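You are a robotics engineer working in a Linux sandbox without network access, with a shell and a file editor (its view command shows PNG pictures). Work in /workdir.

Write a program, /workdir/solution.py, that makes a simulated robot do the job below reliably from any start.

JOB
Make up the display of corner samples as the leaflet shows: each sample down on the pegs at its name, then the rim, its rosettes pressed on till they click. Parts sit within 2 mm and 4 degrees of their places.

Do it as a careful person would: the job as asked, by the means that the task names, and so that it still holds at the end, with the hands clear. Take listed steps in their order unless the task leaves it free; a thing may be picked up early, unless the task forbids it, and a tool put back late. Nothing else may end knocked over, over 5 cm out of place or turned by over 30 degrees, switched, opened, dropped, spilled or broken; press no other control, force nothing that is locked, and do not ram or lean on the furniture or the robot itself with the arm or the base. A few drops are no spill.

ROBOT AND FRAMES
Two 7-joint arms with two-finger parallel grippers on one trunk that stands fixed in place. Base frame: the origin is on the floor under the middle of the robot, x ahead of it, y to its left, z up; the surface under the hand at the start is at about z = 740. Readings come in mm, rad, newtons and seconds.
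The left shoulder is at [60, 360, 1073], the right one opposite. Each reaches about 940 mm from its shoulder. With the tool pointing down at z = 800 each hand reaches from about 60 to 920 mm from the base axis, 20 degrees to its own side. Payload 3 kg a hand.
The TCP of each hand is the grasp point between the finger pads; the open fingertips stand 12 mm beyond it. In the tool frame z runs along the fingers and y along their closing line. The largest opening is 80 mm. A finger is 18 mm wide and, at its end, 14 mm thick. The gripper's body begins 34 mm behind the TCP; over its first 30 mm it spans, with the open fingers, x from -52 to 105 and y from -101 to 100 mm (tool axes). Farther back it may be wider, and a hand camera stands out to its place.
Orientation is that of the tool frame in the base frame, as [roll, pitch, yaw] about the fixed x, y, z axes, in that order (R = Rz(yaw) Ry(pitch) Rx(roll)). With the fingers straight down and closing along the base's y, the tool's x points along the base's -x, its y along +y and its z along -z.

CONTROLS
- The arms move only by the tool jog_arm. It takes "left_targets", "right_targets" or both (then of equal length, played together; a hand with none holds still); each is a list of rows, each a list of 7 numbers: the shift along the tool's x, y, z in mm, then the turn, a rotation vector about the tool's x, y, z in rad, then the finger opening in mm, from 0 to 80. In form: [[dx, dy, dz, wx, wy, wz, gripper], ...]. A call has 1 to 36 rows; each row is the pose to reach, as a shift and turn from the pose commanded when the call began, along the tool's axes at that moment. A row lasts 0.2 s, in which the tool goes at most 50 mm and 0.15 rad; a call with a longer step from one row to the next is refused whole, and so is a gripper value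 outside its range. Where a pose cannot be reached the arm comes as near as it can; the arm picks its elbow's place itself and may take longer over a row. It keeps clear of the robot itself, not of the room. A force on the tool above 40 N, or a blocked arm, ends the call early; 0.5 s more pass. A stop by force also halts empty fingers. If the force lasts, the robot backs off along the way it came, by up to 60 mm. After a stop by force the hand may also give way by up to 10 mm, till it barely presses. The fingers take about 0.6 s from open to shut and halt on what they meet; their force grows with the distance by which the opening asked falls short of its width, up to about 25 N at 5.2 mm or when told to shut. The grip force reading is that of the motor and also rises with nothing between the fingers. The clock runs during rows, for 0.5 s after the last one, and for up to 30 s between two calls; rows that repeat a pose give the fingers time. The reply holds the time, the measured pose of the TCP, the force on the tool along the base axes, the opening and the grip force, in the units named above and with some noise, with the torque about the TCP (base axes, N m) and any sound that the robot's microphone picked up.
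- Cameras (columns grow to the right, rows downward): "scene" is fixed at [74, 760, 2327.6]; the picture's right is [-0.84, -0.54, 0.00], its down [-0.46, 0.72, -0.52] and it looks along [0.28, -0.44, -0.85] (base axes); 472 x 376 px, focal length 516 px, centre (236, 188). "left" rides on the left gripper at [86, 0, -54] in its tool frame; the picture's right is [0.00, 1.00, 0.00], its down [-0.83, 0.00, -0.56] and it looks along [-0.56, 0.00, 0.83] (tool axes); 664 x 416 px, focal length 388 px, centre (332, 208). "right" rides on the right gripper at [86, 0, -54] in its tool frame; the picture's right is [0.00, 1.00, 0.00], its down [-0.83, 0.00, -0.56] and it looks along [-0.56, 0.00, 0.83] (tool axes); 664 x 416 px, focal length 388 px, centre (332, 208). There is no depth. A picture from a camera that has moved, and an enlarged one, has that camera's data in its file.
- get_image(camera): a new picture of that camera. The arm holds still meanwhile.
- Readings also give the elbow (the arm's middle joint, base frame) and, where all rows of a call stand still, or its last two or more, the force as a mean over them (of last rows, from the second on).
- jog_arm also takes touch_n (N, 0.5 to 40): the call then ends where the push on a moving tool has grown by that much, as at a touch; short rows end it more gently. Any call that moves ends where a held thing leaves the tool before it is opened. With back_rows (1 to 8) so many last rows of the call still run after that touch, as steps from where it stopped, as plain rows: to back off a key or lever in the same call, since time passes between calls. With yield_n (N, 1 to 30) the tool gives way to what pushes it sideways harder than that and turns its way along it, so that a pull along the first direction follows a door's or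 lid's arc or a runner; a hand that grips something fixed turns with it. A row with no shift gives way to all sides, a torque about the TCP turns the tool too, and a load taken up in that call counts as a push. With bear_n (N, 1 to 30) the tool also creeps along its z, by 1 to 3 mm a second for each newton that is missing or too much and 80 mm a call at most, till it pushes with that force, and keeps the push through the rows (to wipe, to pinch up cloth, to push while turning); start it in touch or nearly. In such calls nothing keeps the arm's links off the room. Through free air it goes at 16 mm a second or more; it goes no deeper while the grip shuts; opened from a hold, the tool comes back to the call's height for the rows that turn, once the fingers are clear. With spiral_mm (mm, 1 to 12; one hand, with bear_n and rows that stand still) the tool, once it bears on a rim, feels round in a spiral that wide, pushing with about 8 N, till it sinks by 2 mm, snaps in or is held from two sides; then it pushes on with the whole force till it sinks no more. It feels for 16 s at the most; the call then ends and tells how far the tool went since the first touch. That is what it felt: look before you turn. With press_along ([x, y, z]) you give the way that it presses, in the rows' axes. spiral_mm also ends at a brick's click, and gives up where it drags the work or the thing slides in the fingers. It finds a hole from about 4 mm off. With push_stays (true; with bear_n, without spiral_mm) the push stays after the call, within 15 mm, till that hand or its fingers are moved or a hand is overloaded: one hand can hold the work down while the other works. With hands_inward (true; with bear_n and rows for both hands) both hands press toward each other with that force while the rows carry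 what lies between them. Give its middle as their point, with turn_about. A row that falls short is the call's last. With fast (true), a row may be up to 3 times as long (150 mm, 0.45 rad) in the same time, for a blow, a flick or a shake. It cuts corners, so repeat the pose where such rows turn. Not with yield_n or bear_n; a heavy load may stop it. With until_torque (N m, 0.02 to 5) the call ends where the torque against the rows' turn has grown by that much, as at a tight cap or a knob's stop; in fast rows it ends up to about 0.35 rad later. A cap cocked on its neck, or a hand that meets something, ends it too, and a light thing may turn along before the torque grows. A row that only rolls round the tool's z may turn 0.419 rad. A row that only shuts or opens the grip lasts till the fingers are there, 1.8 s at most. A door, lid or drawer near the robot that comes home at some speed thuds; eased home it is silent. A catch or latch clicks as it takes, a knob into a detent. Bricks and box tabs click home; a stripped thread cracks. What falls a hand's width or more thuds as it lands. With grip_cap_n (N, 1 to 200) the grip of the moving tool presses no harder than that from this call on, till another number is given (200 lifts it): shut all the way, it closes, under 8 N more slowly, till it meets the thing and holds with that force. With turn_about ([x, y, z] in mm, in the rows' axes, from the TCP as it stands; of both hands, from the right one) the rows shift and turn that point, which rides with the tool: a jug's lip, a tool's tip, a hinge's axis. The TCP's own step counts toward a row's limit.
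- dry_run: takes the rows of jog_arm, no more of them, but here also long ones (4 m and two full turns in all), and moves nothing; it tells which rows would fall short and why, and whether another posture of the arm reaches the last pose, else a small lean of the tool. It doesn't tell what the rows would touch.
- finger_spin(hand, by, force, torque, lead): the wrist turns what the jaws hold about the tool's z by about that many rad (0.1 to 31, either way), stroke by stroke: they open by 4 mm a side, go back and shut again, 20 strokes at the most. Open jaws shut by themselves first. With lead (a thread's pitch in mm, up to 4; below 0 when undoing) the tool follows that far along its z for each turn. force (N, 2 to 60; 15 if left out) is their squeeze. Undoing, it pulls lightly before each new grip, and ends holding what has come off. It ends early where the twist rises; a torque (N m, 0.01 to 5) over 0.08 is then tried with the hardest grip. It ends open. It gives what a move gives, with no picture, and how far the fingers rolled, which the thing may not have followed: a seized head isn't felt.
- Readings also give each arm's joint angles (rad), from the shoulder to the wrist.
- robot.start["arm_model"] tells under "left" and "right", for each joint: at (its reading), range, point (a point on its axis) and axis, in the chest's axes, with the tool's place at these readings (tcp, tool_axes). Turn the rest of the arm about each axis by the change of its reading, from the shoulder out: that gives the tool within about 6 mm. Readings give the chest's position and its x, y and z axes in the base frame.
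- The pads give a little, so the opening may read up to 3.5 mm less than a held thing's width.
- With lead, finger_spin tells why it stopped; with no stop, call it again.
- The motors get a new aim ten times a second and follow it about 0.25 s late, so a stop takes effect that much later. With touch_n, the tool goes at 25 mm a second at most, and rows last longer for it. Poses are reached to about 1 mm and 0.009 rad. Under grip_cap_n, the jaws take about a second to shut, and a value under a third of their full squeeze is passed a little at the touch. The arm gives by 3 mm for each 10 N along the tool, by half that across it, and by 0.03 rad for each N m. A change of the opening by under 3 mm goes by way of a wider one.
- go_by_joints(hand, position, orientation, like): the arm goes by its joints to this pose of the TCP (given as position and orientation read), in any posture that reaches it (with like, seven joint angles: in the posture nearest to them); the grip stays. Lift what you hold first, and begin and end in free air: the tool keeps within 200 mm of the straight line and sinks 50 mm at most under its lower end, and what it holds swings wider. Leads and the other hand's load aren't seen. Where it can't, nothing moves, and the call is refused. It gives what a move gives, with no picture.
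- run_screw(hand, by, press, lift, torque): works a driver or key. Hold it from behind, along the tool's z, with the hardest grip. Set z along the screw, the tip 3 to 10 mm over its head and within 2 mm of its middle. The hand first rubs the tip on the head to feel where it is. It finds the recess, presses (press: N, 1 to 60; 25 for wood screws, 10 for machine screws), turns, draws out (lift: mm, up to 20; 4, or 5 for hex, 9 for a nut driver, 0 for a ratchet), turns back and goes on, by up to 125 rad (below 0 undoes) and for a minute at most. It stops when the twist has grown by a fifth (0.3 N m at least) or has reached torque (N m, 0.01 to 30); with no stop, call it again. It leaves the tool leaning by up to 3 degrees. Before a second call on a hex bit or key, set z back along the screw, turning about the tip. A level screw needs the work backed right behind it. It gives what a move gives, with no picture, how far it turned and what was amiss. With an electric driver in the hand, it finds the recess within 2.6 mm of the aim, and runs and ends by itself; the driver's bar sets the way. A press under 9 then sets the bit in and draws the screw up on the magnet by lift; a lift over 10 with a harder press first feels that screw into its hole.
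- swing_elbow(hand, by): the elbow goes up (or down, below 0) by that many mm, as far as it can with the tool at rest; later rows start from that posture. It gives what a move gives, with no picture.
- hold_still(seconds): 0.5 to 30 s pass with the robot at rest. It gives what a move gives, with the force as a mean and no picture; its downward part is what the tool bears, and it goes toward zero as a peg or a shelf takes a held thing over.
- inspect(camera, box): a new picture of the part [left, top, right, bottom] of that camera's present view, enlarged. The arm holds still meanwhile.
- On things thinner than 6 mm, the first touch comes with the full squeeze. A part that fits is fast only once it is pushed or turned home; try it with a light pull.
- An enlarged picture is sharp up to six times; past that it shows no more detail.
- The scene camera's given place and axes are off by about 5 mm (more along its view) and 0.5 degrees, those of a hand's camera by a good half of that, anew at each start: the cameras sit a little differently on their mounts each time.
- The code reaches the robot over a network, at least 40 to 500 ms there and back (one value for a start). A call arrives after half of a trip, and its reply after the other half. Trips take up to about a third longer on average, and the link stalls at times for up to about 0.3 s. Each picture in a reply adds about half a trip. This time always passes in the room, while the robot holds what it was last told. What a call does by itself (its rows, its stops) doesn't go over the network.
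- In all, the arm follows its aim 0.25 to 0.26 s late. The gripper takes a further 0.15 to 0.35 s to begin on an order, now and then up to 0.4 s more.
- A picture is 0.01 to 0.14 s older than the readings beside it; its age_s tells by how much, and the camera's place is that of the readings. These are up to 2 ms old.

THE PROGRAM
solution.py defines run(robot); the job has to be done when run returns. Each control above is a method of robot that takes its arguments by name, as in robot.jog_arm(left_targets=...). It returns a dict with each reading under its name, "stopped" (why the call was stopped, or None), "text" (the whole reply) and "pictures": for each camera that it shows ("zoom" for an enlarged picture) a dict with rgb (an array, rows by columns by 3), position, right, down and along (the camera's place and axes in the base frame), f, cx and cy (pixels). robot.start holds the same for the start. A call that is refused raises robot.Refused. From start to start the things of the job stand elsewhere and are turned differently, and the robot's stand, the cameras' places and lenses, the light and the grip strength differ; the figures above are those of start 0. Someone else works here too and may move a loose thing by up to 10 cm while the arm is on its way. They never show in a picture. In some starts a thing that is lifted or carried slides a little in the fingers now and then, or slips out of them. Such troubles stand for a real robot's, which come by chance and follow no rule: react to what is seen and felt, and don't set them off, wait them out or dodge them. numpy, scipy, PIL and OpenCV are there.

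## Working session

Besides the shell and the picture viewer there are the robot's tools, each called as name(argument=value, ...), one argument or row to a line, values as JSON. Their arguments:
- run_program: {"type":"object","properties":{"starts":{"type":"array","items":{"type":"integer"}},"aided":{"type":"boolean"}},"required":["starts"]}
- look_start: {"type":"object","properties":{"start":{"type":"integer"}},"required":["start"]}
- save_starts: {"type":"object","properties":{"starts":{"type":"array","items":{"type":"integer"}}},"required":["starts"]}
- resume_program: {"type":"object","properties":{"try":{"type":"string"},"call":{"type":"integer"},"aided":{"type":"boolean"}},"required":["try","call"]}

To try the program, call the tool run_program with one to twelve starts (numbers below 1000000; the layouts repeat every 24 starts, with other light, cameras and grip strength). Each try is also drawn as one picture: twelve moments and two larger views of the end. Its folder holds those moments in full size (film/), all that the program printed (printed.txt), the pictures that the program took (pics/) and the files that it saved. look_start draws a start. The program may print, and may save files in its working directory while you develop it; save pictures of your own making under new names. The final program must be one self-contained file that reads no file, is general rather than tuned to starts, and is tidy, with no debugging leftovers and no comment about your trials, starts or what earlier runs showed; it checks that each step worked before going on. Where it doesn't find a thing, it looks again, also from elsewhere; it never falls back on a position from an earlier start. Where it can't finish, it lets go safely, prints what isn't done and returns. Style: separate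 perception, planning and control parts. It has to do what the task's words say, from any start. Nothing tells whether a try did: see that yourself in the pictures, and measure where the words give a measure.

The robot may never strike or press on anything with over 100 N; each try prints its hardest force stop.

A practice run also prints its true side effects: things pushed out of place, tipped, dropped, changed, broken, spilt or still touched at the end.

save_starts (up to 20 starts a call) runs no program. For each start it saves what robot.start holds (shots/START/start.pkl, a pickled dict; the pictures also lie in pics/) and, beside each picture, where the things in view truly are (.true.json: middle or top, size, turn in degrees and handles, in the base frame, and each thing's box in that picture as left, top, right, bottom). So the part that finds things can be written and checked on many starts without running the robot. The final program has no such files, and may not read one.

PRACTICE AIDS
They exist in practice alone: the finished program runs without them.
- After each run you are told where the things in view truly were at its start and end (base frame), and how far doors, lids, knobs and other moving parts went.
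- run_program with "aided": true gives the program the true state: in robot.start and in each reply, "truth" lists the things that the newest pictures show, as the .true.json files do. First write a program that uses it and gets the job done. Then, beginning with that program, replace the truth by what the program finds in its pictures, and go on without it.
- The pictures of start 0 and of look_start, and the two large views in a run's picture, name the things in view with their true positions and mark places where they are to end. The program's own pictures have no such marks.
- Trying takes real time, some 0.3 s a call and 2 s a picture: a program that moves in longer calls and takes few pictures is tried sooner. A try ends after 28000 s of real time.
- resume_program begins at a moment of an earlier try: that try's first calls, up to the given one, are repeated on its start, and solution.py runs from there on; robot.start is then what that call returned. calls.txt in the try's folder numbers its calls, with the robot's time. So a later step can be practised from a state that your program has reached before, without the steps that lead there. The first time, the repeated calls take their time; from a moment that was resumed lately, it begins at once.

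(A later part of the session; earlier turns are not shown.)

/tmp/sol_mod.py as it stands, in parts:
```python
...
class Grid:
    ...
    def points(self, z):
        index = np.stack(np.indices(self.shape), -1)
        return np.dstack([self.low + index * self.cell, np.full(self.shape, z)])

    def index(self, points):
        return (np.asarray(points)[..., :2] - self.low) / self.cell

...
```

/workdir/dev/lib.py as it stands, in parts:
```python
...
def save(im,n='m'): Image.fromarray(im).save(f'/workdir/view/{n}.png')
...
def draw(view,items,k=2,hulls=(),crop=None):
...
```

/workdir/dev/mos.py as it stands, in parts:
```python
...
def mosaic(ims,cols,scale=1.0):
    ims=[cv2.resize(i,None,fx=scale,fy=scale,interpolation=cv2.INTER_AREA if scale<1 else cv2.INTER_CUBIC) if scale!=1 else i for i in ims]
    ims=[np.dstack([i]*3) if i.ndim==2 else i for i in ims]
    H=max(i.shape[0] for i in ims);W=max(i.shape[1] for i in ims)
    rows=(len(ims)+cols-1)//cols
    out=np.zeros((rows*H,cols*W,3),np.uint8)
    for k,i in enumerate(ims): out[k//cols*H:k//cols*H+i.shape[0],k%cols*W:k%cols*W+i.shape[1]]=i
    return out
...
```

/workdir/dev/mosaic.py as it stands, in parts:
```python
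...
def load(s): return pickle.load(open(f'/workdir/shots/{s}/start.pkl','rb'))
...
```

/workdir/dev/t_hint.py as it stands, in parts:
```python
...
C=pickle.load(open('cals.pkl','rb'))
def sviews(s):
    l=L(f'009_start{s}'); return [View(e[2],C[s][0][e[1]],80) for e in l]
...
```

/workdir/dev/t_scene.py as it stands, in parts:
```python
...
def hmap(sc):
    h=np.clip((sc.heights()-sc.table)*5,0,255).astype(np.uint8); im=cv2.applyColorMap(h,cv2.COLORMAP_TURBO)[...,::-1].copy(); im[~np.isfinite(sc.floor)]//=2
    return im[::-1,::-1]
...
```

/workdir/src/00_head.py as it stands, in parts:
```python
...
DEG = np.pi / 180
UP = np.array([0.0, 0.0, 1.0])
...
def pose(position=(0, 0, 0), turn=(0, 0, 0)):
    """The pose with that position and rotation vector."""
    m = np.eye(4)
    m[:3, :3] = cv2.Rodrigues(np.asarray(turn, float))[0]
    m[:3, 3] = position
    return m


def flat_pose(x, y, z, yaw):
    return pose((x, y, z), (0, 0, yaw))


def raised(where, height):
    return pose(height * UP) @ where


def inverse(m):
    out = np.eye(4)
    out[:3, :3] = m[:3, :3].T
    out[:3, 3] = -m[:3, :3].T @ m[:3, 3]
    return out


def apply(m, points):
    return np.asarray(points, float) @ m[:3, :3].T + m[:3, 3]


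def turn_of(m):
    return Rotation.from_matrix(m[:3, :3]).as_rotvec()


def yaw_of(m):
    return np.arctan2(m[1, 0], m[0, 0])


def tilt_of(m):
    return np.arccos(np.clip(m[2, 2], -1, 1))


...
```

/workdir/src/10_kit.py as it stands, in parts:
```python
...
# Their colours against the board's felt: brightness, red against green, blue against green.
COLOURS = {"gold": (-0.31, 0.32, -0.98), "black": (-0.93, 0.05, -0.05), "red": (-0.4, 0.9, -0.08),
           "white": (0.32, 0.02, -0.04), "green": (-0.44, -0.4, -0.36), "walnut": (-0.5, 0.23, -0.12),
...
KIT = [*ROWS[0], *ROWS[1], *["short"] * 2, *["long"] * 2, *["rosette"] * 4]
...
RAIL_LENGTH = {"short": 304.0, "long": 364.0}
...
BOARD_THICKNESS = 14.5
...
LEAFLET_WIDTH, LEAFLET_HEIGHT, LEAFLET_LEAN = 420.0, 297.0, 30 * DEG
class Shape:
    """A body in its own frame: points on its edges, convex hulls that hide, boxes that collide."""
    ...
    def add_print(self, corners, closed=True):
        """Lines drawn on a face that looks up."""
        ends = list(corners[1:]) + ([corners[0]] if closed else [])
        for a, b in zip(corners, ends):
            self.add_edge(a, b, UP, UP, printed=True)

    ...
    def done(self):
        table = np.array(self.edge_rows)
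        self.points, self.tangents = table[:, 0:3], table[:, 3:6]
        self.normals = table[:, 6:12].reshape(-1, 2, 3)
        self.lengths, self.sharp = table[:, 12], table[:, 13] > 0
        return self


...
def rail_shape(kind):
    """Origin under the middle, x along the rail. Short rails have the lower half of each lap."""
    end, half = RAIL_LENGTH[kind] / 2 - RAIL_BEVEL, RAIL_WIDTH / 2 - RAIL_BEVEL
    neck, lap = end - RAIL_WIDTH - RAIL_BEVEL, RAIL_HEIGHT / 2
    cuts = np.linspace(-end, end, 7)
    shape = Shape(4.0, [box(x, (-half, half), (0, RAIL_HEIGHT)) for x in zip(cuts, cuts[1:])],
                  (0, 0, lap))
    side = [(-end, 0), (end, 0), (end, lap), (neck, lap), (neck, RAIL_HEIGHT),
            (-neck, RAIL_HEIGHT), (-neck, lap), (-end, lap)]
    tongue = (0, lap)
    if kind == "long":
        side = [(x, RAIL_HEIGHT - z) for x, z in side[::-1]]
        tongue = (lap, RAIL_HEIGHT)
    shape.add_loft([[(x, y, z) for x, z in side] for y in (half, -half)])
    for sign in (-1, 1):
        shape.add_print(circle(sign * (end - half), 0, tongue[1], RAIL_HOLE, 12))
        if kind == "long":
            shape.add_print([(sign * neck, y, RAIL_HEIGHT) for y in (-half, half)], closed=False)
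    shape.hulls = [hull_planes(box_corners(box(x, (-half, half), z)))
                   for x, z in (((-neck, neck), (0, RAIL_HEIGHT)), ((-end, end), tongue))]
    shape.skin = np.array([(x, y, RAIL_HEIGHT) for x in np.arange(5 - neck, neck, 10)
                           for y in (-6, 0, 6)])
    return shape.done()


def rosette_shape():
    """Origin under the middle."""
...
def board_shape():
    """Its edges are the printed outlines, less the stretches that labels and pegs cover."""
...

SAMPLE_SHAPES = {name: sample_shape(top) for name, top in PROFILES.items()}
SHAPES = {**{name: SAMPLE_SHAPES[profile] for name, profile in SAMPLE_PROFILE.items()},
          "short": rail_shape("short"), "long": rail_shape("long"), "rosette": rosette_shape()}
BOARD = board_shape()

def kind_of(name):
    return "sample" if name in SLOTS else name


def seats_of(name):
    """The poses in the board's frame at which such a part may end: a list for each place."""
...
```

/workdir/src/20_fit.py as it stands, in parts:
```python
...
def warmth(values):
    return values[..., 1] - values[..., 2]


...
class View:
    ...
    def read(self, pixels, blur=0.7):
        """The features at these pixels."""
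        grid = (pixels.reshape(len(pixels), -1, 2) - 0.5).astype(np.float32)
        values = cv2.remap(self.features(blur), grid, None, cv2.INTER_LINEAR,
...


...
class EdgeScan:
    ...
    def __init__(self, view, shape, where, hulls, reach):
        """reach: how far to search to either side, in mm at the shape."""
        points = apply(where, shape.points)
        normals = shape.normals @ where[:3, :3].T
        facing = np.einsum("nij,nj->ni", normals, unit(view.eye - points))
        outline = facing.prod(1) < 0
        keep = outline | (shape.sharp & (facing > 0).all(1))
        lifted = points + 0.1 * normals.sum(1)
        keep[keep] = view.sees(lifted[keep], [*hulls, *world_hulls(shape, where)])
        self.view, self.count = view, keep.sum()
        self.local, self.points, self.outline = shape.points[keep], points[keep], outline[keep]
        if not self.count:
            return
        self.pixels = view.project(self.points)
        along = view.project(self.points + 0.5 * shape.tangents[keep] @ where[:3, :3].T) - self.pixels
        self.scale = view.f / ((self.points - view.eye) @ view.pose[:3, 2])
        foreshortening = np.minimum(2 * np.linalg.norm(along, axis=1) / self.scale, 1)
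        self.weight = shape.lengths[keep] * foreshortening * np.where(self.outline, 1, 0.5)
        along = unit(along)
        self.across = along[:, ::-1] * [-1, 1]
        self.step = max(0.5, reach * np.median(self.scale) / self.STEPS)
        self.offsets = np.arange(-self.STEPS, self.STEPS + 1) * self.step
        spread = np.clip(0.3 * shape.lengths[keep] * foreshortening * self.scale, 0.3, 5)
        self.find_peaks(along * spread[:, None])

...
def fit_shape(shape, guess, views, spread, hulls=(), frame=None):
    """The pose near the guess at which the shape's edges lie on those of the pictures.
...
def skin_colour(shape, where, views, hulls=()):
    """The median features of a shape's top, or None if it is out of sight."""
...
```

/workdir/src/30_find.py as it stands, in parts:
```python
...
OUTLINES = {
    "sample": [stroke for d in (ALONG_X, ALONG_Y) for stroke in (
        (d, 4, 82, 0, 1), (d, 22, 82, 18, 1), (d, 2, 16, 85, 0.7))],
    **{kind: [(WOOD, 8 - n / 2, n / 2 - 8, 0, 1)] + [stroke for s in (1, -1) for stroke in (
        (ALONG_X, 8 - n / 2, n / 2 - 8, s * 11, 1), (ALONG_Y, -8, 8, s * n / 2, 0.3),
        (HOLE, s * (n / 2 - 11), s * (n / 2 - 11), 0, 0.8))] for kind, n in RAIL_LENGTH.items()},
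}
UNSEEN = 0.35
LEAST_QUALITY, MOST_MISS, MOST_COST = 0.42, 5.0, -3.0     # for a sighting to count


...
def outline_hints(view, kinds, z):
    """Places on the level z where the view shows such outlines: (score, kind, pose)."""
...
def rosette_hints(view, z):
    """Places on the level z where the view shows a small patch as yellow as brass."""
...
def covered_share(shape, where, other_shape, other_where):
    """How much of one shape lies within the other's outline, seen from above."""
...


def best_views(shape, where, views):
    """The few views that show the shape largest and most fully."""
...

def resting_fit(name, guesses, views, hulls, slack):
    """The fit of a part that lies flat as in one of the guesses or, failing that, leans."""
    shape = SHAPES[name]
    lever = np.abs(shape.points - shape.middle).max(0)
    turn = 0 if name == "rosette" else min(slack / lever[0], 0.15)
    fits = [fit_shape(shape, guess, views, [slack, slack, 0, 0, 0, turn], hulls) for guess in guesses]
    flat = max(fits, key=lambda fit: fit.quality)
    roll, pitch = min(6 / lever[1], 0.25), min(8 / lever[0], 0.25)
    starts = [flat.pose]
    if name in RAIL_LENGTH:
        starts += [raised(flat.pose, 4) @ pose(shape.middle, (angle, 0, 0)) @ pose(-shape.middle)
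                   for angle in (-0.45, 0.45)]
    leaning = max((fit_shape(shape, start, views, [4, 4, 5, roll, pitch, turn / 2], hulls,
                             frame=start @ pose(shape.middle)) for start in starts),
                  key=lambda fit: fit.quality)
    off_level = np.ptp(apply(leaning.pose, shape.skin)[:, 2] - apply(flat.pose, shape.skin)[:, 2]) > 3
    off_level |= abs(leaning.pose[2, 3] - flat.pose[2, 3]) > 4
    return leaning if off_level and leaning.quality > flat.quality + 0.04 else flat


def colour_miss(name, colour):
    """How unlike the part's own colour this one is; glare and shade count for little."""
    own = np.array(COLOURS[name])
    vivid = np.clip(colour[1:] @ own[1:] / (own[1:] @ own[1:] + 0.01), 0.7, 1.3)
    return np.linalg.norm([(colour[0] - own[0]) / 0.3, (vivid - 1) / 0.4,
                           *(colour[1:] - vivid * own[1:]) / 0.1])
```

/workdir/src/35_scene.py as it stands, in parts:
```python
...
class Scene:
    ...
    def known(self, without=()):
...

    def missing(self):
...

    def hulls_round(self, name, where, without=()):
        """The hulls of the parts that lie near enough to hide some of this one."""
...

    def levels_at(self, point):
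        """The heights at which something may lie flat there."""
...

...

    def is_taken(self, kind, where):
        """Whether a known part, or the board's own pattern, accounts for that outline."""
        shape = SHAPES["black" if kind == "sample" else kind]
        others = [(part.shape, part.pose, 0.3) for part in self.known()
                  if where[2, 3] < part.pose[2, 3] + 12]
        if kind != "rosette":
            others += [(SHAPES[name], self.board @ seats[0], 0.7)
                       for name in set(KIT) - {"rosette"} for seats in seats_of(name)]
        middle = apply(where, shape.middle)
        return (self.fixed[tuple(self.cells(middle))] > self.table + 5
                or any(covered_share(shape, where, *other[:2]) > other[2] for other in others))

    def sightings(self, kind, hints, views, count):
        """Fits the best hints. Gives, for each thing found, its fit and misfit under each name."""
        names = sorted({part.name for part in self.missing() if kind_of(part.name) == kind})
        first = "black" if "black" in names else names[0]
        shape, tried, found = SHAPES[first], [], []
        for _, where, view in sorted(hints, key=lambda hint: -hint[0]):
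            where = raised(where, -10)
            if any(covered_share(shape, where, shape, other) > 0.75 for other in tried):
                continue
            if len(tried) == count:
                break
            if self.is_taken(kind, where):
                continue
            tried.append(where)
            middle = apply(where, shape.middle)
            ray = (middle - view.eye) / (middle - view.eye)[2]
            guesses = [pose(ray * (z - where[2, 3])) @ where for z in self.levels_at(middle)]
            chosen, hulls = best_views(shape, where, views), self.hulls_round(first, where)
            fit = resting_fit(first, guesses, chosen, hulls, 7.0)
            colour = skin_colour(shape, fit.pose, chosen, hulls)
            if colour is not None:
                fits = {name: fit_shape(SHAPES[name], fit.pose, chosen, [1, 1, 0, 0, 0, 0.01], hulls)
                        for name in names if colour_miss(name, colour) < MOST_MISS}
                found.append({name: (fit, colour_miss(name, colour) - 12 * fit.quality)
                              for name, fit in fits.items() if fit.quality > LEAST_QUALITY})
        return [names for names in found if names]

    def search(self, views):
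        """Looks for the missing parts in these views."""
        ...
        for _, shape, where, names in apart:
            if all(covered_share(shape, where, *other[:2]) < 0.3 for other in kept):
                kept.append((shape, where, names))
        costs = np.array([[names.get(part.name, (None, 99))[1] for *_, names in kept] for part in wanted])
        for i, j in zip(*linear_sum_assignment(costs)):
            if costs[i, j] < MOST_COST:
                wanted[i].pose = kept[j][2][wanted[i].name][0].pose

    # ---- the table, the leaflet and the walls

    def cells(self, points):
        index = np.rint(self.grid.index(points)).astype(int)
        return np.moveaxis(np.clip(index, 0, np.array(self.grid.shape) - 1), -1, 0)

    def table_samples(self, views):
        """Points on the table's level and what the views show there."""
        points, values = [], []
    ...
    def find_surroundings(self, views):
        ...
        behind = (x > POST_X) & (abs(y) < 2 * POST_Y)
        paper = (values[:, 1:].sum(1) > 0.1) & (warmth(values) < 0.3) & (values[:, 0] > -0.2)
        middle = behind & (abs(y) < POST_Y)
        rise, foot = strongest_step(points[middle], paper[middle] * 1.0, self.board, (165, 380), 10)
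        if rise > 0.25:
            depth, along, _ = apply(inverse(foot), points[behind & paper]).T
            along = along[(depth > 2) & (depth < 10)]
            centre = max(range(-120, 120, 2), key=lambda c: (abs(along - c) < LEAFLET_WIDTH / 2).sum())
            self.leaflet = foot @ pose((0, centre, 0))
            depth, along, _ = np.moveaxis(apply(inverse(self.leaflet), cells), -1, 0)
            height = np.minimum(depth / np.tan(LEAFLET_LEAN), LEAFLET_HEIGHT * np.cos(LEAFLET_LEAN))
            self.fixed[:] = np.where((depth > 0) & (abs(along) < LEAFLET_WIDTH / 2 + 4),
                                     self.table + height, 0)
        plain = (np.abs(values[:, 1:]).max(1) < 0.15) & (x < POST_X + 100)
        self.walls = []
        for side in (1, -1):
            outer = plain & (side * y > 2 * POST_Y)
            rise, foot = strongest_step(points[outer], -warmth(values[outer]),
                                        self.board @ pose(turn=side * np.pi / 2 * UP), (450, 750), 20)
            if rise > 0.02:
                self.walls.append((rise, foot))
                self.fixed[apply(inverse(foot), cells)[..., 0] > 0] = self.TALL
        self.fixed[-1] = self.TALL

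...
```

View /workdir/view/m.png

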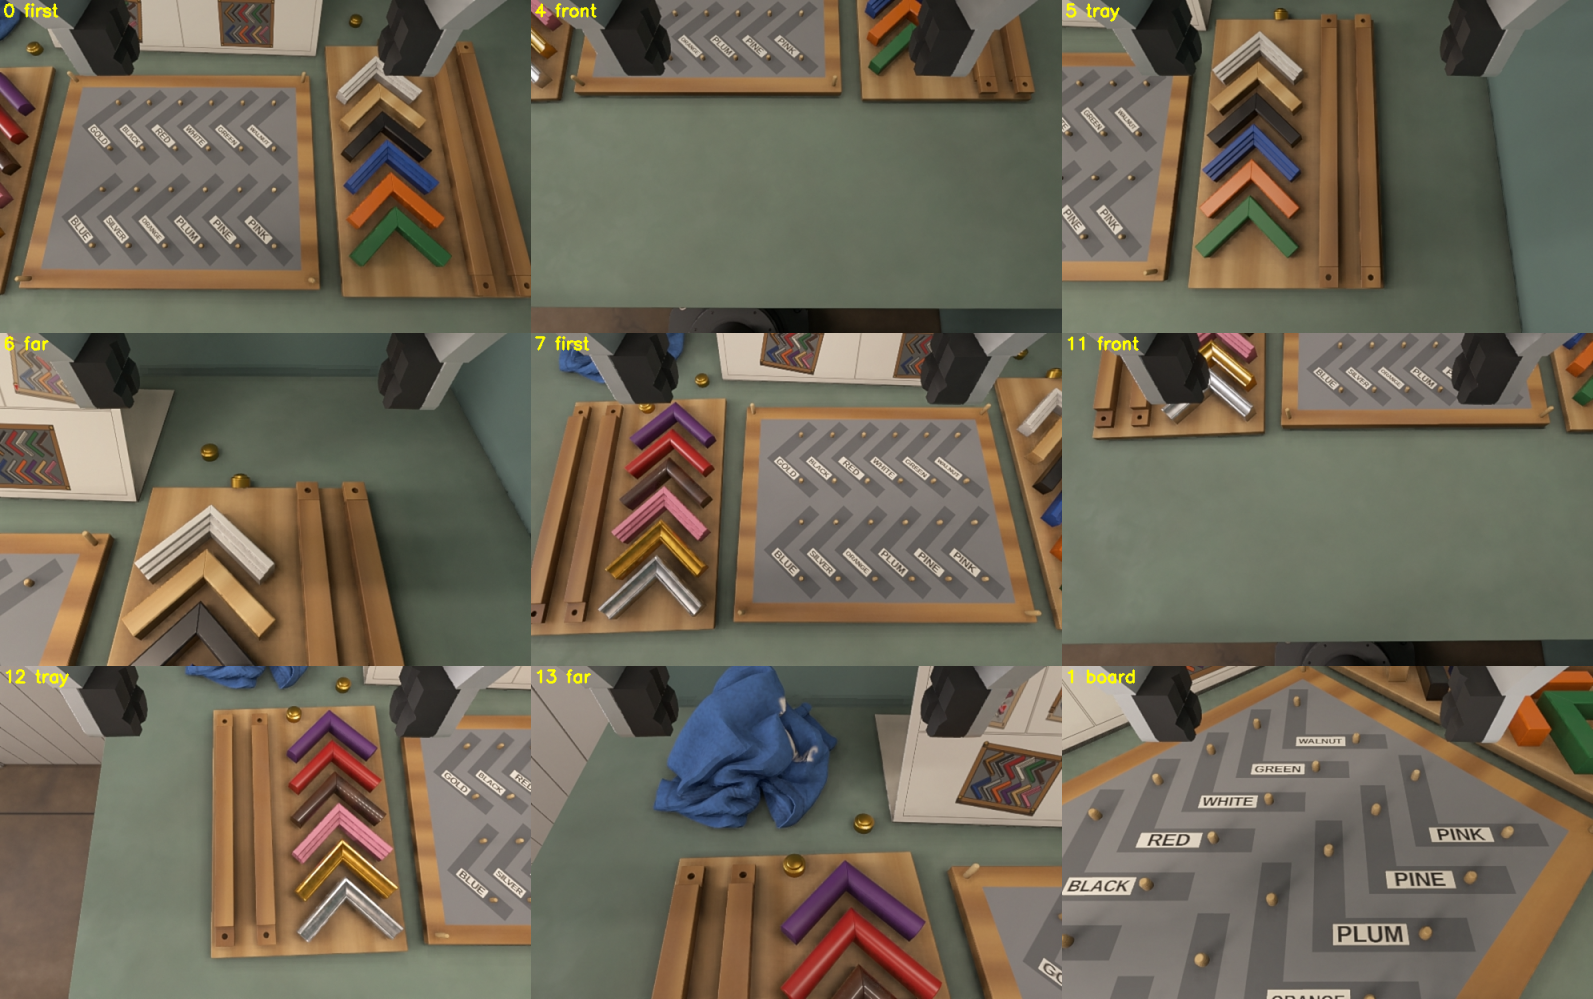

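```bash
cd /workdir; python3 - <<'E'
import re
def sub(f,a,b):
    s=open(f).read(); assert a in s,(f,a); open(f,'w').write(s.replace(a,b))
s=open('src/10_kit.py').read()
i=s.index('COLOURS = {'); j=s.index('KIT = ')
s=s[:i]+'''COLOURS = {"gold": (-0.25, 0.26, -0.9), "black": (-0.88, 0.05, -0.04), "red": (-0.4, 0.95, -0.08),
           "white": (0.35, 0.02, -0.04), "green": (-0.43, -0.48, -0.4), "walnut": (-0.47, 0.22, -0.13),
           "blue": (-0.35, -0.27, 0.48), "silver": (0.17, -0.01, -0.01), "orange": (-0.25, 0.56, -0.76),
           "plum": (-0.29, 0.41, 0.47), "pine": (0.12, 0.17, -0.36), "pink": (0.25, 0.36, 0.1),
           "short": (-0.2, 0.26, -0.39), "long": (-0.2, 0.26, -0.39), "rosette": (-0.6, 0.18, -0.75)}
'''+s[j:]
open('src/10_kit.py','w').write(s)
sub('src/10_kit.py','''        self.lengths, self.sharp = table[:, 12], table[:, 13] > 0
''','''        self.lengths, self.sharp = table[:, 12], table[:, 13] > 0
        self.weights = self.lengths.copy()
''')
sub('src/10_kit.py','''                           for y in (-6, 0, 6)])
    return shape.done()
''','''                           for y in (-6, 0, 6)])
    shape.done()
    shape.weights[abs(shape.points[:, 0]) > neck - 1] *= 3      # only its ends tell a rail from a plank
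    return shape
''')
sub('src/10_kit.py','''SAMPLE_SHAPES = {''','''def leaflet_shape():
    """The foot and the lower part of the sides. Origin in the foot's middle, x away from the reader."""
    shape = Shape(8.0)
    slope = 120 * np.array([np.sin(LEAFLET_LEAN), 0, np.cos(LEAFLET_LEAN)])
    left, right = np.array([0, LEAFLET_WIDTH / 2, 0]), np.array([0, -LEAFLET_WIDTH / 2, 0])
    shape.add_print([left + slope, left, right, right + slope], closed=False)
    return shape.done()


SAMPLE_SHAPES = {''')
sub('src/10_kit.py','BOARD = board_shape()','BOARD, LEAFLET = board_shape(), leaflet_shape()')
sub('src/20_fit.py','self.weight = shape.lengths[keep] *','self.weight = shape.weights[keep] *')
E
cat > /workdir/dev/t_leaf.py <<'E'
from t_hint import *
ims=[]
for s in (0,2,4,5,6,7,16,18,19,20,21,22):
    V=sviews(s); W=[V[i] for i in (0,6,7,13)]; b=C[s][1]
    g=b@flat_pose(207,0,-14.5,0)
    f=fit_shape(LEAFLET,g,W,[8,12,0,0,0,.04]); f2=fit_shape(LEAFLET,f.pose,W,[3,3,3,0,.05,.01])
    print(s,(inverse(b)@f.pose)[:3,3],round(yaw_of(f.pose)/DEG,2),round(f.quality,2),int(f.seen),(inverse(b)@f2.pose)[:3,3],turn_of(f2.pose)/DEG,round(f2.quality,2))
    if s in (0,21): ims+=[draw(v,[(LEAFLET,f.pose)],1) for v in W]
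save(mosaic(ims,4,.7))
E
cd dev; OMP_NUM_THREADS=1 python3 t_leaf.py
```

```text
0 [206.59  14.15 -14.5 ] -2.13 0.82 640 [203.34  15.66 -10.18] [-0.01  0.36 -2.09] 0.92
2 [207.99  -1.26 -14.5 ] -0.18 0.76 636 [208.03  -1.17 -14.54] [ 0.   -0.37 -0.18] 0.76
4 [207.68   5.47 -14.5 ] 2.52 0.74 684 [205.08   6.7  -11.2 ] [0.01 0.26 2.48] 0.8
5 [203.76   4.79 -14.5 ] -0.96 0.79 660 [200.32   6.7   -9.96] [-0.    0.21 -0.95] 0.9
6 [209.51   7.16 -14.5 ] 2.98 0.66 647 [207.71   8.04 -12.19] [0.01 0.22 2.94] 0.68
7 [214.54   1.97 -14.5 ] 1.4 0.7 672 [213.24  -0.81 -12.79] [0.02 1.67 1.42] 0.73
16 [207.64  -1.34 -14.5 ] -0.06 0.75 661 [204.1    0.49  -9.92] [-0.    0.63 -0.08] 0.88
18 [207.92  -1.7  -14.5 ] -0.02 0.82 657 [204.25   0.33  -9.72] [-0.    0.07 -0.03] 0.92
19 [207.49  -0.94 -14.5 ] 0.11 0.88 637 [206.07  -0.67 -12.61] [0.   0.72 0.11] 0.9
20 [207.58  -1.49 -14.5 ] -0.02 0.81 669 [204.34   0.24 -10.25] [ 0.   -0.31 -0.01] 0.89
21 [208.33   2.02 -14.5 ] -0.0 0.84 624 [206.6    1.48 -12.64] [ 0.    0.67 -0.02] 0.85
22 [219.4   12.28 -14.5 ] 0.27 0.86 614 [217.47  12.81 -12.06] [0.   0.42 0.27] 0.9
```

View /workdir/view/m.png

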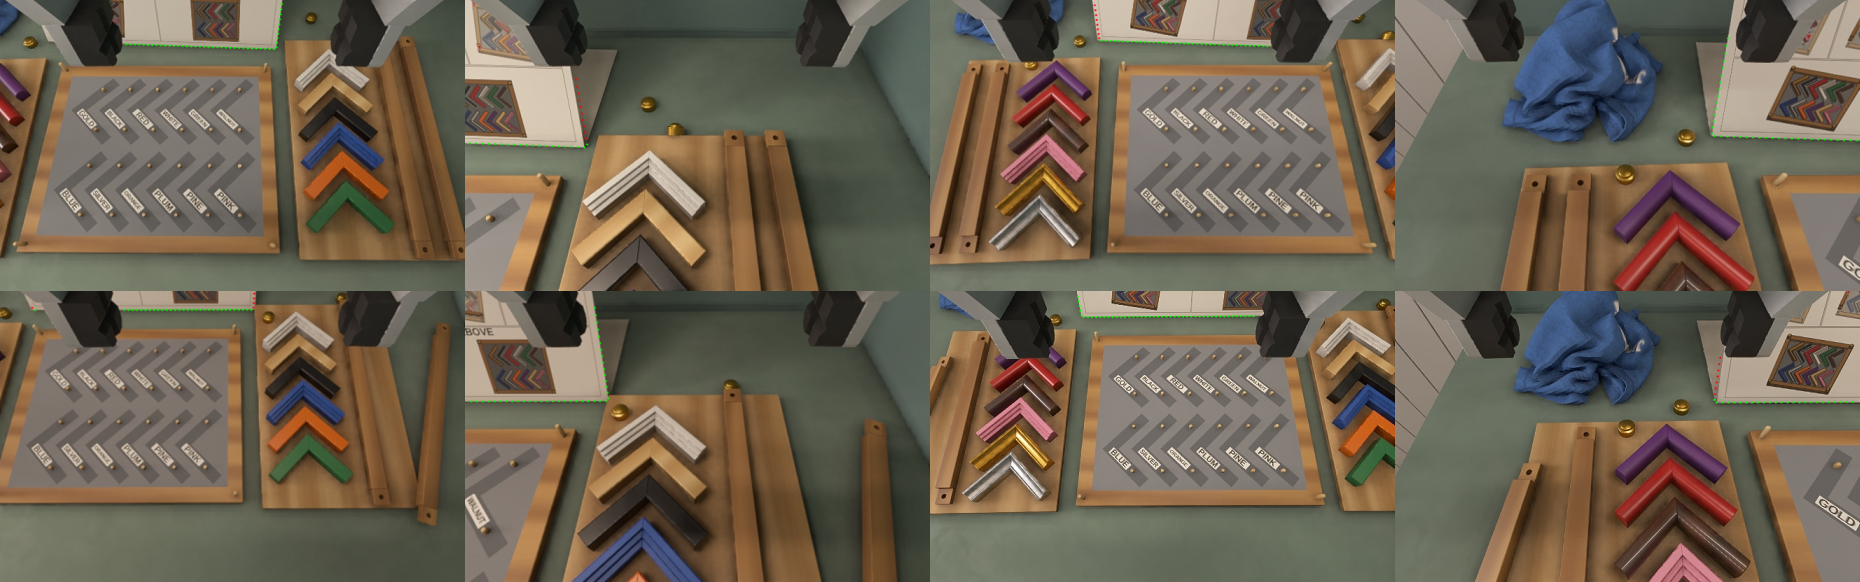

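```bash
cd /workdir; cat > dev/ed.py <<'E'
def sub(f,a,b):
    f='/workdir/src/'+f
    s=open(f).read(); assert s.count(a)==1,(f,s.count(a),a); open(f,'w').write(s.replace(a,b))
def between(f,a,b,new):
    f='/workdir/src/'+f
    s=open(f).read(); i=s.index(a); j=s.index(b,i) if b else len(s); open(f,'w').write(s[:i]+new+s[j:])
E
cd dev; python3 - <<'E'
from ed import *
between('10_kit.py','def leaflet_shape','SAMPLE_SHAPES = {','''def leaflet_shape():
    """Its lower edges. The origin is where its plane meets the table, x away from the reader."""
    shape = Shape(8.0)
    slope = np.array([np.sin(LEAFLET_LEAN), 0, np.cos(LEAFLET_LEAN)])
    shape.add_print([rise * slope + (0, side * LEAFLET_WIDTH / 2, 0)
                     for side, rise in ((1, 120), (1, 4.5), (-1, 4.5), (-1, 120))], closed=False)
    return shape.done()


''')
between('30_find.py','def resting_fit','def colour_miss','''def resting_fit(name, guesses, views, hulls, slack):
    """The fit of a part that lies flat as in one of the guesses or, failing that, leans."""
    shape = SHAPES[name]
    lever = np.abs(shape.points - shape.middle).max(0)
    turn = 0 if name == "rosette" else min(slack / lever[0], 0.15)
    fits = [fit_shape(shape, guess, views, [slack, slack, 0, 0, 0, turn], hulls) for guess in guesses]
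    flat = max(fits, key=lambda fit: fit.quality)
    if flat.quality > (LEAST_QUALITY if name == "rosette" else 0.8):
        return flat
    roll, pitch = min(6 / lever[1], 0.25), min(8 / lever[0], 0.25)
    starts = [flat.pose]
    if name in RAIL_LENGTH:
        starts += [raised(flat.pose, 4) @ pose(shape.middle, (angle, 0, 0)) @ pose(-shape.middle)
                   for angle in (-0.45, 0.45)]
    leaning = max((fit_shape(shape, start, views, [4, 4, 5, roll, pitch, turn / 2], hulls,
                             frame=start @ pose(shape.middle)) for start in starts),
                  key=lambda fit: fit.quality)
    off_level = np.ptp(apply(leaning.pose, shape.skin)[:, 2] - apply(flat.pose, shape.skin)[:, 2]) > 3
    off_level |= abs(leaning.pose[2, 3] - flat.pose[2, 3]) > 4
    if off_level and leaning.quality > flat.quality + LEAN_DOUBT:
        leaning.quality -= LEAN_DOUBT
        return leaning
    return flat


''')
sub('30_find.py','UNSEEN = 0.35\n','UNSEEN = 0.35\nLEAN_DOUBT = 0.1       # what a leaning fit gains from its freedom alone\n')
between('35_scene.py','    def is_taken','    # ---- the table, the leaflet','''    def is_taken(self, kind, where):
        """Whether a known part, the board's own pattern or the leaflet accounts for that outline."""
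        shape = SHAPES["black" if kind == "sample" else kind]
        others = [(part.shape, part.pose, 0.3) for part in self.known()
                  if where[2, 3] < part.pose[2, 3] + 12]
        if kind != "rosette":
            others += [(SHAPES[name], self.board @ seats[0], 0.7)
                       for name in set(KIT) - {"rosette"} for seats in seats_of(name)]
        feet = apply(inverse(self.board) @ where, shape.skin * [1, 1, 0])
        sunk = (feet[:, 2] < -5) & (np.abs(feet[:, :2]) < BOARD.boxes[0, 3:5] - 2).all(1)
        return (sunk.mean() > 0.1 or self.fixed[tuple(self.cells(feet.mean(0) + self.board[:3, 3]))] > self.table + 5
                or any(covered_share(shape, where, *other[:2]) > other[2] for other in others))

    def misfits(self, names, guesses, views, slack):
        """Fits one thing. Gives its pose and its misfit under each name that might be its own."""
        shape = SHAPES[names[0]]
        views, hulls = best_views(shape, guesses[0], views), self.hulls_round(names[0], guesses[0])
        colour = skin_colour(shape, guesses[0], views, hulls)
        if colour is None:
            return {}
        likeliest = min(names, key=lambda name: colour_miss(name, colour))
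        first = resting_fit(likeliest, guesses, views, hulls, slack)
        colour = skin_colour(shape, first.pose, views, hulls)
        if colour is None or first.quality < LEAST_QUALITY - 0.1:
            return {}
        doubt = LEAN_DOUBT * (tilt_of(first.pose) > 0.01)
        fits = {name: fit_shape(SHAPES[name], first.pose, views, [1, 1, 0, 0, 0, 0.01], hulls)
                for name in names if colour_miss(name, colour) < MOST_MISS}
        return {name: (fit.pose, colour_miss(name, colour) - 12 * (fit.quality - doubt))
                for name, fit in fits.items() if fit.quality - doubt > LEAST_QUALITY}

    def sightings(self, kind, hints, views, count):
        """The misfits of the things at the best hints."""
        names = sorted({part.name for part in self.missing() if kind_of(part.name) == kind})
        shape, tried, found = SHAPES[names[0]], [], []
        for _, where, view in sorted(hints, key=lambda hint: -hint[0]):
            middle = apply(where, shape.middle * [1, 1, 0])
            ray = (middle - view.eye) / (middle - view.eye)[2]
            guesses = [pose(ray * (z + shape.middle[2] * 1.5 - where[2, 3]) - shape.middle[2] * 1.5 * UP) @ where
                       for z in self.levels_at(middle)]
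            guesses = [guess for guess in guesses if not self.is_taken(kind, guess)]
            if not guesses or any(covered_share(shape, where, shape, other) > 0.75 for other in tried):
                continue
            tried.append(where)
            found.append({name: entry for name, entry in self.misfits(names, guesses, views, 6.0).items()
                          if not self.is_taken(kind, entry[0])})
            if len(tried) == count:
                break
        return [names for names in found if names]

    def search(self, views):
        """Looks for the missing parts in these views."""
        z = self.table + 18
        kinds = [kind for kind in (*OUTLINES, "rosette")
                 if any(kind_of(part.name) == kind for part in self.missing())]
        hints = [(*hint, view) for view in views for hint in
                 outline_hints(view, [kind for kind in kinds if kind in OUTLINES], z)
                 + (rosette_hints(view, z) if "rosette" in kinds else [])]
        for group in (["sample"], ["short", "long"], ["rosette"]):
            found = []
            for kind in set(group) & set(kinds):
                own = [(score, where, view) for score, what, where, view in hints if what == kind]
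                count = sum(kind_of(part.name) == kind for part in self.missing())
                found += self.sightings(kind, own, views, count + 7)
            self.name_sightings([part for part in self.missing() if kind_of(part.name) in group], found)

    def name_sightings(self, wanted, found):
        """Gives each wanted part the sighting that suits it, no two in the same spot."""
        kept = []
        for names in sorted(found, key=lambda names: min(cost for _, cost in names.values())):
            name = min(names, key=lambda n: names[n][1])
            shape, where = SHAPES[name], names[name][0]
            if all(covered_share(shape, where, *other[:2]) < 0.3 for other in kept):
                kept.append((shape, where, names))
        costs = np.array([[names.get(part.name, (None, 0))[1] for *_, names in kept] for part in wanted])
        for i, j in zip(*linear_sum_assignment(np.minimum(costs, 0).reshape(len(wanted), len(kept)))):
            if costs[i, j] < MOST_COST:
                wanted[i].pose = kept[j][2][wanted[i].name][0]
                wanted[i].cost = costs[i, j]

''')
between('35_scene.py','            self.leaflet = foot @ pose','            depth, along, _ = np.moveaxis','''            self.leaflet = foot @ pose((0, centre, -BOARD_THICKNESS))
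            for spread in ([12, 40, 0, 0, 0, 0.06], [3, 6, 0, 0, 0, 0.02]):
                self.leaflet = fit_shape(LEAFLET, self.leaflet, views, spread).pose
''')
between('35_scene.py','            if rise > 0.02:','        self.fixed[-1]','''            if rise < 0.02:
                continue
            beyond = apply(inverse(foot), points)[:, 0]
            if np.median(warmth(values[(beyond > 0) & (beyond < 20)])) < -0.02:
                self.walls.append((rise, foot))
                self.fixed[apply(inverse(foot), cells)[..., 0] > 0] = self.TALL
''')
E
sed -i 's/    return . .\.join(o)/    return " ".join(o)+" worst %.1f"%max(p.cost for p in sc.known())/' t_scene.py; export OMP_NUM_THREADS=1; (python3 t_scene.py 0 2 4 5 6 7 > /tmp/a.txt 2>&1 & sleep 2; python3 t_scene.py 16 18 19 20 21 22 > /tmp/b.txt 2>&1; wait); cat /tmp/a.txt /tmp/b.txt
```

```text
0 1 35 2 leaf [201.4   15.75] -2.1 wall [(np.float64(0.09), -600, np.float64(-90.0))] ros[862 192 740] ros[806 267 751] ros[ 866 -371  751] ros[ 921 -330  740] worst -5.2
2 1 37 2 leaf [202.44   0.41] -0.0 wall [(np.float64(0.059), -600, np.float64(-89.7))] pink[ 1.25  1.02 -0.1 ] t0 ros[810 373 751] ros[ 841 -204  751] ros[886 273 740] ros[ 892 -277  740] worst -4.7
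4 1 37 2 leaf [201.93  16.63] 2.5 wall [(np.float64(0.09), -600, np.float64(-90.0))] short[-0.17  0.57 -0.15] t5 ros[ 815 -277  751] ros[815 311 751] ros[815 218 751] ros[ 818 -353  751] worst -6.0
5 1 36 2 leaf [198.55   6.74] -0.9 wall [(np.float64(0.1), -599, np.float64(-90.1))] short[ 0.81 -0.02 -0.26] t4 long[-1.18  0.39 -0.86] t0 long[-0.83 -0.03 -1.46] t17 ros[819 128 750] ros[820 222 750] ros[ 903 -497  739] ros[ 815 -370  750] worst -6.3
6 1 35 2 leaf [203.13  29.39] 2.9 wall [(np.float64(0.079), -599, np.float64(-90.0))] ros[815 261 751] ros[814 167 751] ros[ 915 -408  740] ros[ 875 -349  740] worst -5.1
7 1 35 2 leaf [208.61  27.41] 1.3 wall [(np.float64(0.056), -600, np.float64(-89.6))] long[ 1.97  0.06 -0.62] t14 ros[820 182 751] ros[824  87 751] ros[ 883 -490  740] ros[ 918 -412  740] worst -6.1
16 1 39 2 leaf [202.35   0.53] -0.1 wall [(np.float64(0.105), -600, np.float64(-90.1))] short[ 0.68  1.29 -0.43] t0 long[-0.63  0.71 -1.69] t32 ros[815 212 751] ros[898 128 740]t14 ros[ 889 -476  740] ros[ 905 -364  740] worst -6.0
18 1 38 2 leaf [202.64   0.35] -0.0 wall [(np.float64(0.096), -600, np.float64(-90.0))] ros[814 239 750] ros[823 146 750] ros[ 895 -445  739] ros[ 916 -363  739] worst -6.6
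19 1 35 2 leaf [202.28   0.25] 0.1 wall [(np.float64(0.1), -600, np.float64(-90.0))] green[-0.79  0.36  4.4 ] t9 long[-0.25  0.73 -0.41] t8 ros[ 842 -309  751] ros[814 361 751] ros[ 834 -152  740] ros[862 277 740] worst -6.4
20 1 37 2 leaf [202.34   0.23] 0.0 wall [(np.float64(0.077), -599, np.float64(-90.0))] short[-0.73 -0.16  0.04] t32 ros[903 228 739] ros[ 884 -282  739] ros[ 887 -356  739] ros[815 311 750] worst -5.2
21 1 35 2 leaf [202.43   0.18] -0.0 wall [(np.float64(0.094), -600, np.float64(-90.0))] short[ 1.08 -0.16  0.15] t13 long[-0.47 -0.01 -0.11] t8 ros[901 244 740] ros[ 934 -393  740] ros[859 316 751] ros[ 880 -248  751] worst -6.7
22 1 36 2 leaf [214.04  13.46] 0.2 wall [(np.float64(0.084), -601, np.float64(-90.1))] ros[810 379 751] ros[ 889 -223  740] ros[892 293 740] rosette:MISSING worst -6.2
```

```bash
cd /workdir/dev; cat > /tmp/v.py <<'E'
import sys; sys.path.insert(0,'/workdir/dev')
from t_scene import *
ims=[]
for s in (6,7,22):
    V=sviews(s); sc=pickle.load(open(f'/tmp/sc{s}.pkl','rb'))
    ims+=[draw(V[i],[(LEAFLET,sc.leaflet)]+[(p.shape,p.pose) for p in sc.known() if p.name=='rosette'],1) for i in (13,6)]+[cv2.resize(hmap(sc),(664,416),interpolation=cv2.INTER_AREA)]
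save(mosaic(ims,3,.9))
E
python3 /tmp/v.py
```

```text
(no output)
```

View /workdir/view/m.png

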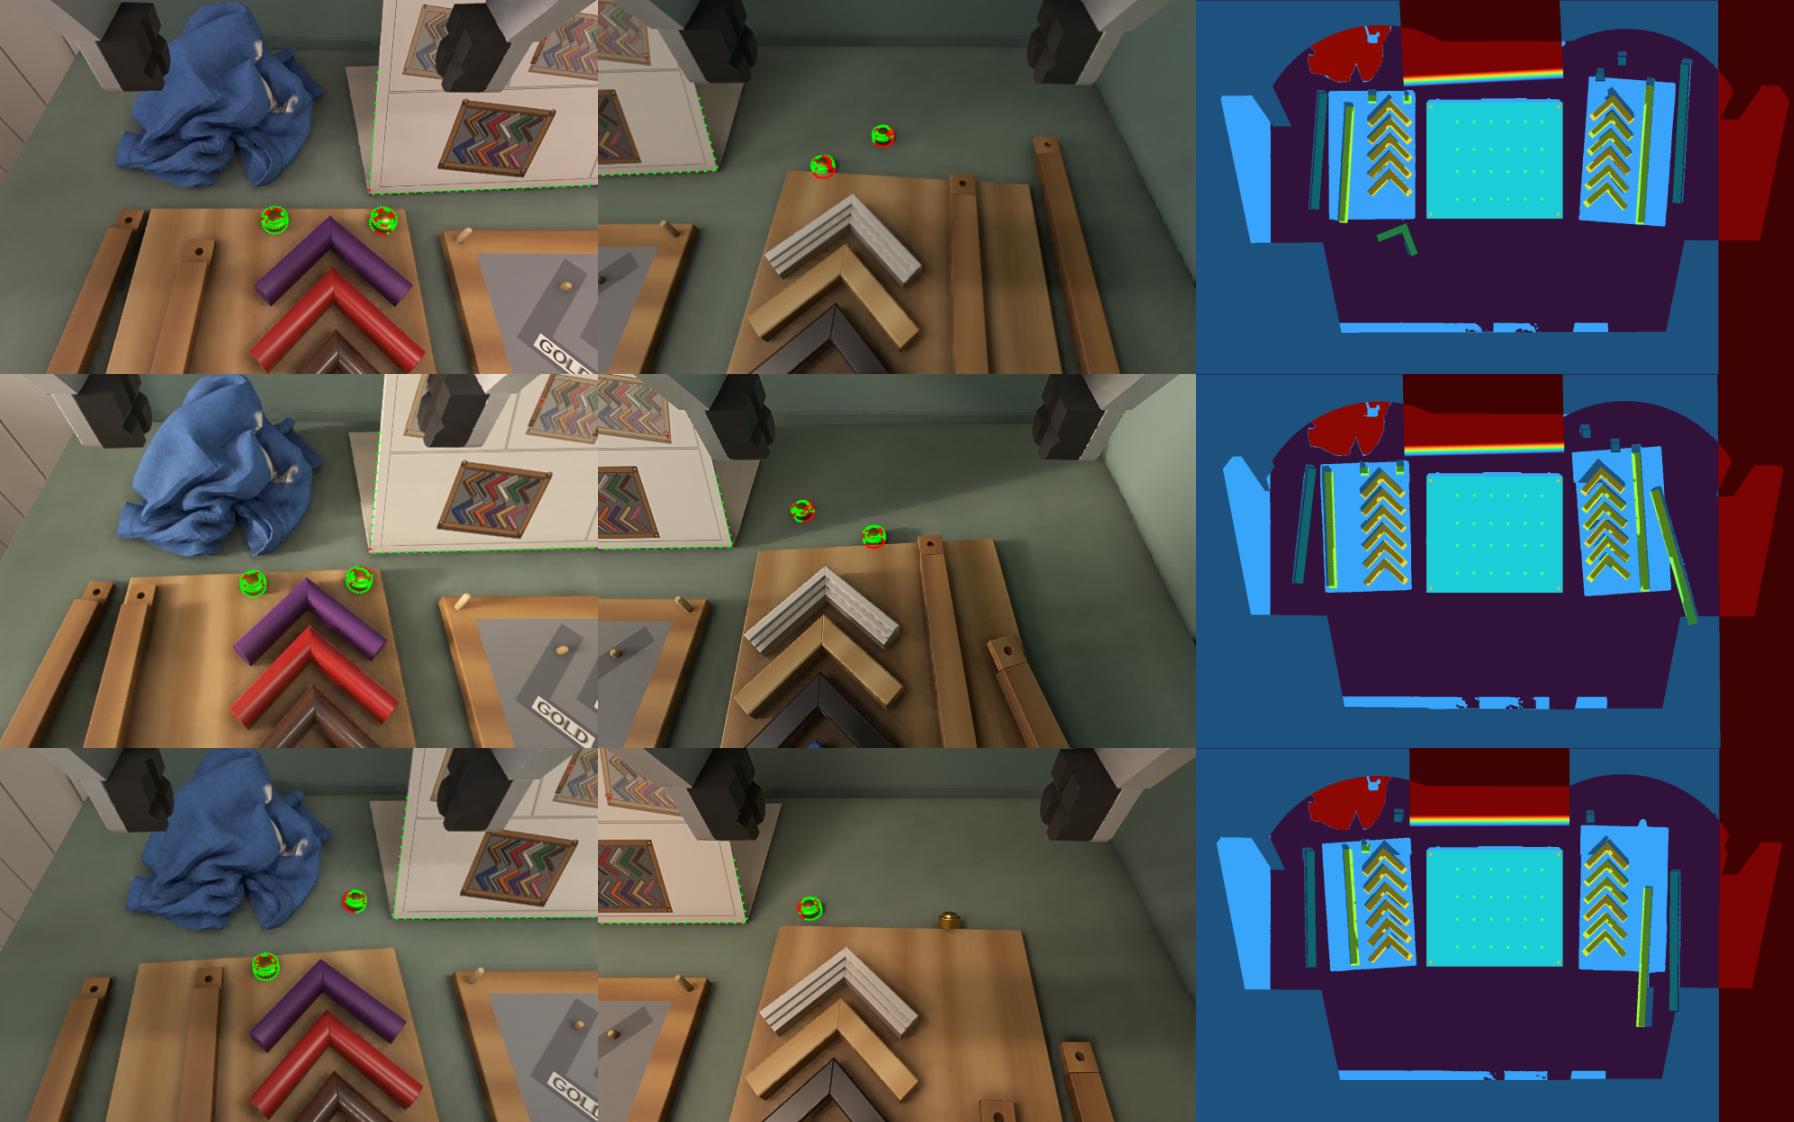

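```bash
cd /workdir; grep -n -A32 "^def run" runs/009_start0/solution.py | tail -40; head -c 1500 runs/016_start0/printed.txt; echo; python3 - <<'E'
import pickle
d=pickle.load(open('/workdir/shots/0/start.pkl','rb')); print([k for k in d]); print(d['arm_model']['left'])
E
```

```text
73:def run(robot):
74-    b=Bot2(robot)
75-    T={t['name'].split()[0]:t for t in robot.start['truth']}
76-    by=T['blue']['centre'][1]+280; bx=T['blue']['centre'][0]+20
77-    tr={}
78-    def view(*a):
79-        b.go(a[0],*look_pose(a[1],a[2],rad(a[3]),rad(a[4])),hold=5)
80-        r=robot.get_image(camera=a[0]); b.log.append((a[5],a[0],r['pictures'][a[0]],{k:v for k,v in b.st.items() if k not in('pictures','text')}))
81-        for t in r['truth']:
82-            if 'ros' in t['name']: tr[tuple(t['centre'])]=t
83-    b.go('left',[400,400,1080],DOWN)
84-    for h,s in (('right',1),('left',-1)):
85-        view(h,[660,-70-110*s,750],430,0,15,'first')
86-        view(h,[bx-15,by-45*s,750],210,-45*s,0,'board')
87-        view(h,[bx-15,by-45*s,750],250,90*s,22,'board')
88-        view(h,[bx-50,by-45*s,750],190,150*s,0,'board')
89-        view(h,[400,by-120*s,750],400,0,20,'front')
90-        view(h,[640,by-370*s,750],400,0,20,'tray')
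91-        view(h,[850,by-330*s,750],330,0,0,'far')
92-        b.go(h,[400,-400*s,1080],DOWN)
93-    b.save(); pickle.dump(list(tr.values()),open('ros.pkl','wb'))
  fit  rosette [ 0.25 -0.07 -0.  ] [0. 0. 0.] 0.61 263 [0.1  0.09 0.   0.   0.   0.  ]
  fit  rosette [-0.04 -1.    0.  ] [-0. -0. -0.] 0.85 85 [0.11 0.1  0.   0.   0.   0.  ]
[512.98 105.14 783.54]
touch 190.4 [512.9 105.7 790.2] 0.4 F [-0.4 -1.  -0.2] T [-0.02  0.02 -0.02] gap 20.2 25.1 None
grip bear 4 192.7 [513.5 105.6 789.5] 0.4 F [-0.9 -0.2  3.7] T [ 0.05 -0.01  0.03] gap 20.2 25.0 None
grip bear 7 195.5 [513.8 105.5 789.2] 0.4 F [-1.3  0.9  5.8] T [0.1  0.06 0.02] gap 20.2 24.4 None
grip bear 10 198.3 [513.9 105.5 789.1] 0.4 F [1.  1.5 9.6] T [ 0.07 -0.01  0.  ] gap 20.2 25.0 None
grip bear 13 201.0 [513.9 105.4 789. ] 0.3 F [-0.2  1.6 11.9] T [ 0.01 -0.01  0.05] gap 20.2 25.1 None
   !! 119 203.8 None {'heard': 'snap'}
grip bear 16 203.8 [512.9 105.2 782.5] 0.2 F [-5.4  3.2 16.7] T [ 0.02  0.04 -0.02] gap 20.2 25.0 None
792.6369862377393
touch 217.3 [513.5 104.7 794.4] 0.3 F [0.2 0.  0.2] T [ 0.   -0.01 -0.01] gap 0.1 19.1 None
bear 6 219.6 [513.6 104.7 794.3] 0.2 F [0.6 0.1 4.3] T [0.01 0.   0.01] gap 0.1 19.4 None
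bear 10 221.8 [513.6 104.6 794.3] 0.2 F [-2.7  1.2  8.6] T [0.02 0.03 0.01] gap 0.1 19.4 None
bear 14 224.1 [513.6 104.6 794.2] 0.2 F [-4.   0.9 14.3] T [0.03 0.04 0.  ] gap 0.1 19.2 None
bear 18 226.4 [513.7 104.5 794.2] 0.2 F [-4.   1.9 16.3] T [ 0.    0.07 -0.01] gap 0.1 19.2 None
bear 22 228.6 [513.8 104.4 794.1] 0.2 F [-6.1  2.3 22.2] T [ 0.04  0.08 -0.02] gap 0.1 18.8 None
bear 26 230.9 [513.8 104.4 794.1] 0.2 F [-7.5  3.9 27.4] T [0.07 0.13 0.03] g
['stopped', 'text', 'time_s', 'left_position', 'left_orientation', 'left_contact_force', 'left_ft_torque', 'left_finger_gap', 'left_gripper_force', 'left_joint angles', 'left_elbow', 'right_position', 'right_orientation', 'right_contact_force', 'right_ft_torque', 'right_finger_gap', 'right_gripper_force', 'right_joint angles', 'right_elbow', 'chest position', 'chest axes', 'pictures', 'arm_model']
{'at': [0.15621, -0.20996, 0.08849, 2.31291, 0.02129, 1.03795, 0.2323], 'range': [[-2.86234, 2.86234], [-1.72788, 1.72788], [-2.86234, 2.86234], [0.10472, 3.03687], [-2.86234, 2.86234], [-0.57596, 3.12414], [-3.64774, 2.07694]], 'point': [[60.0, 360.0, 0.0], [60.0, 360.0, 0.0], [-5.0, 370.2, 309.1], [73.2, 350.5, 326.2], [435.5, 263.2, 202.2], [435.5, 263.2, 202.2], [521.2, 243.0, 95.2]], 'axis': [[0.0, 0.0, -1.0], [0.1556, 0.9878, 0.0], [0.2058, -0.0324, -0.9781], [0.2403, 0.9705, 0.0184], [-0.8383, 0.1979, 0.508], [0.2298, 0.9732, 0.0], [0.0, 0.0, 1.0]], 'slides': [False, False, False, False, False, False, False], 'tcp': [521.1, 243.0, -4.8], 'tool_axes': [[-1.0, -0.0004, 0.0], [-0.0004, 1.0, 0.0], [0.0, 0.0, -1.0]]}
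```

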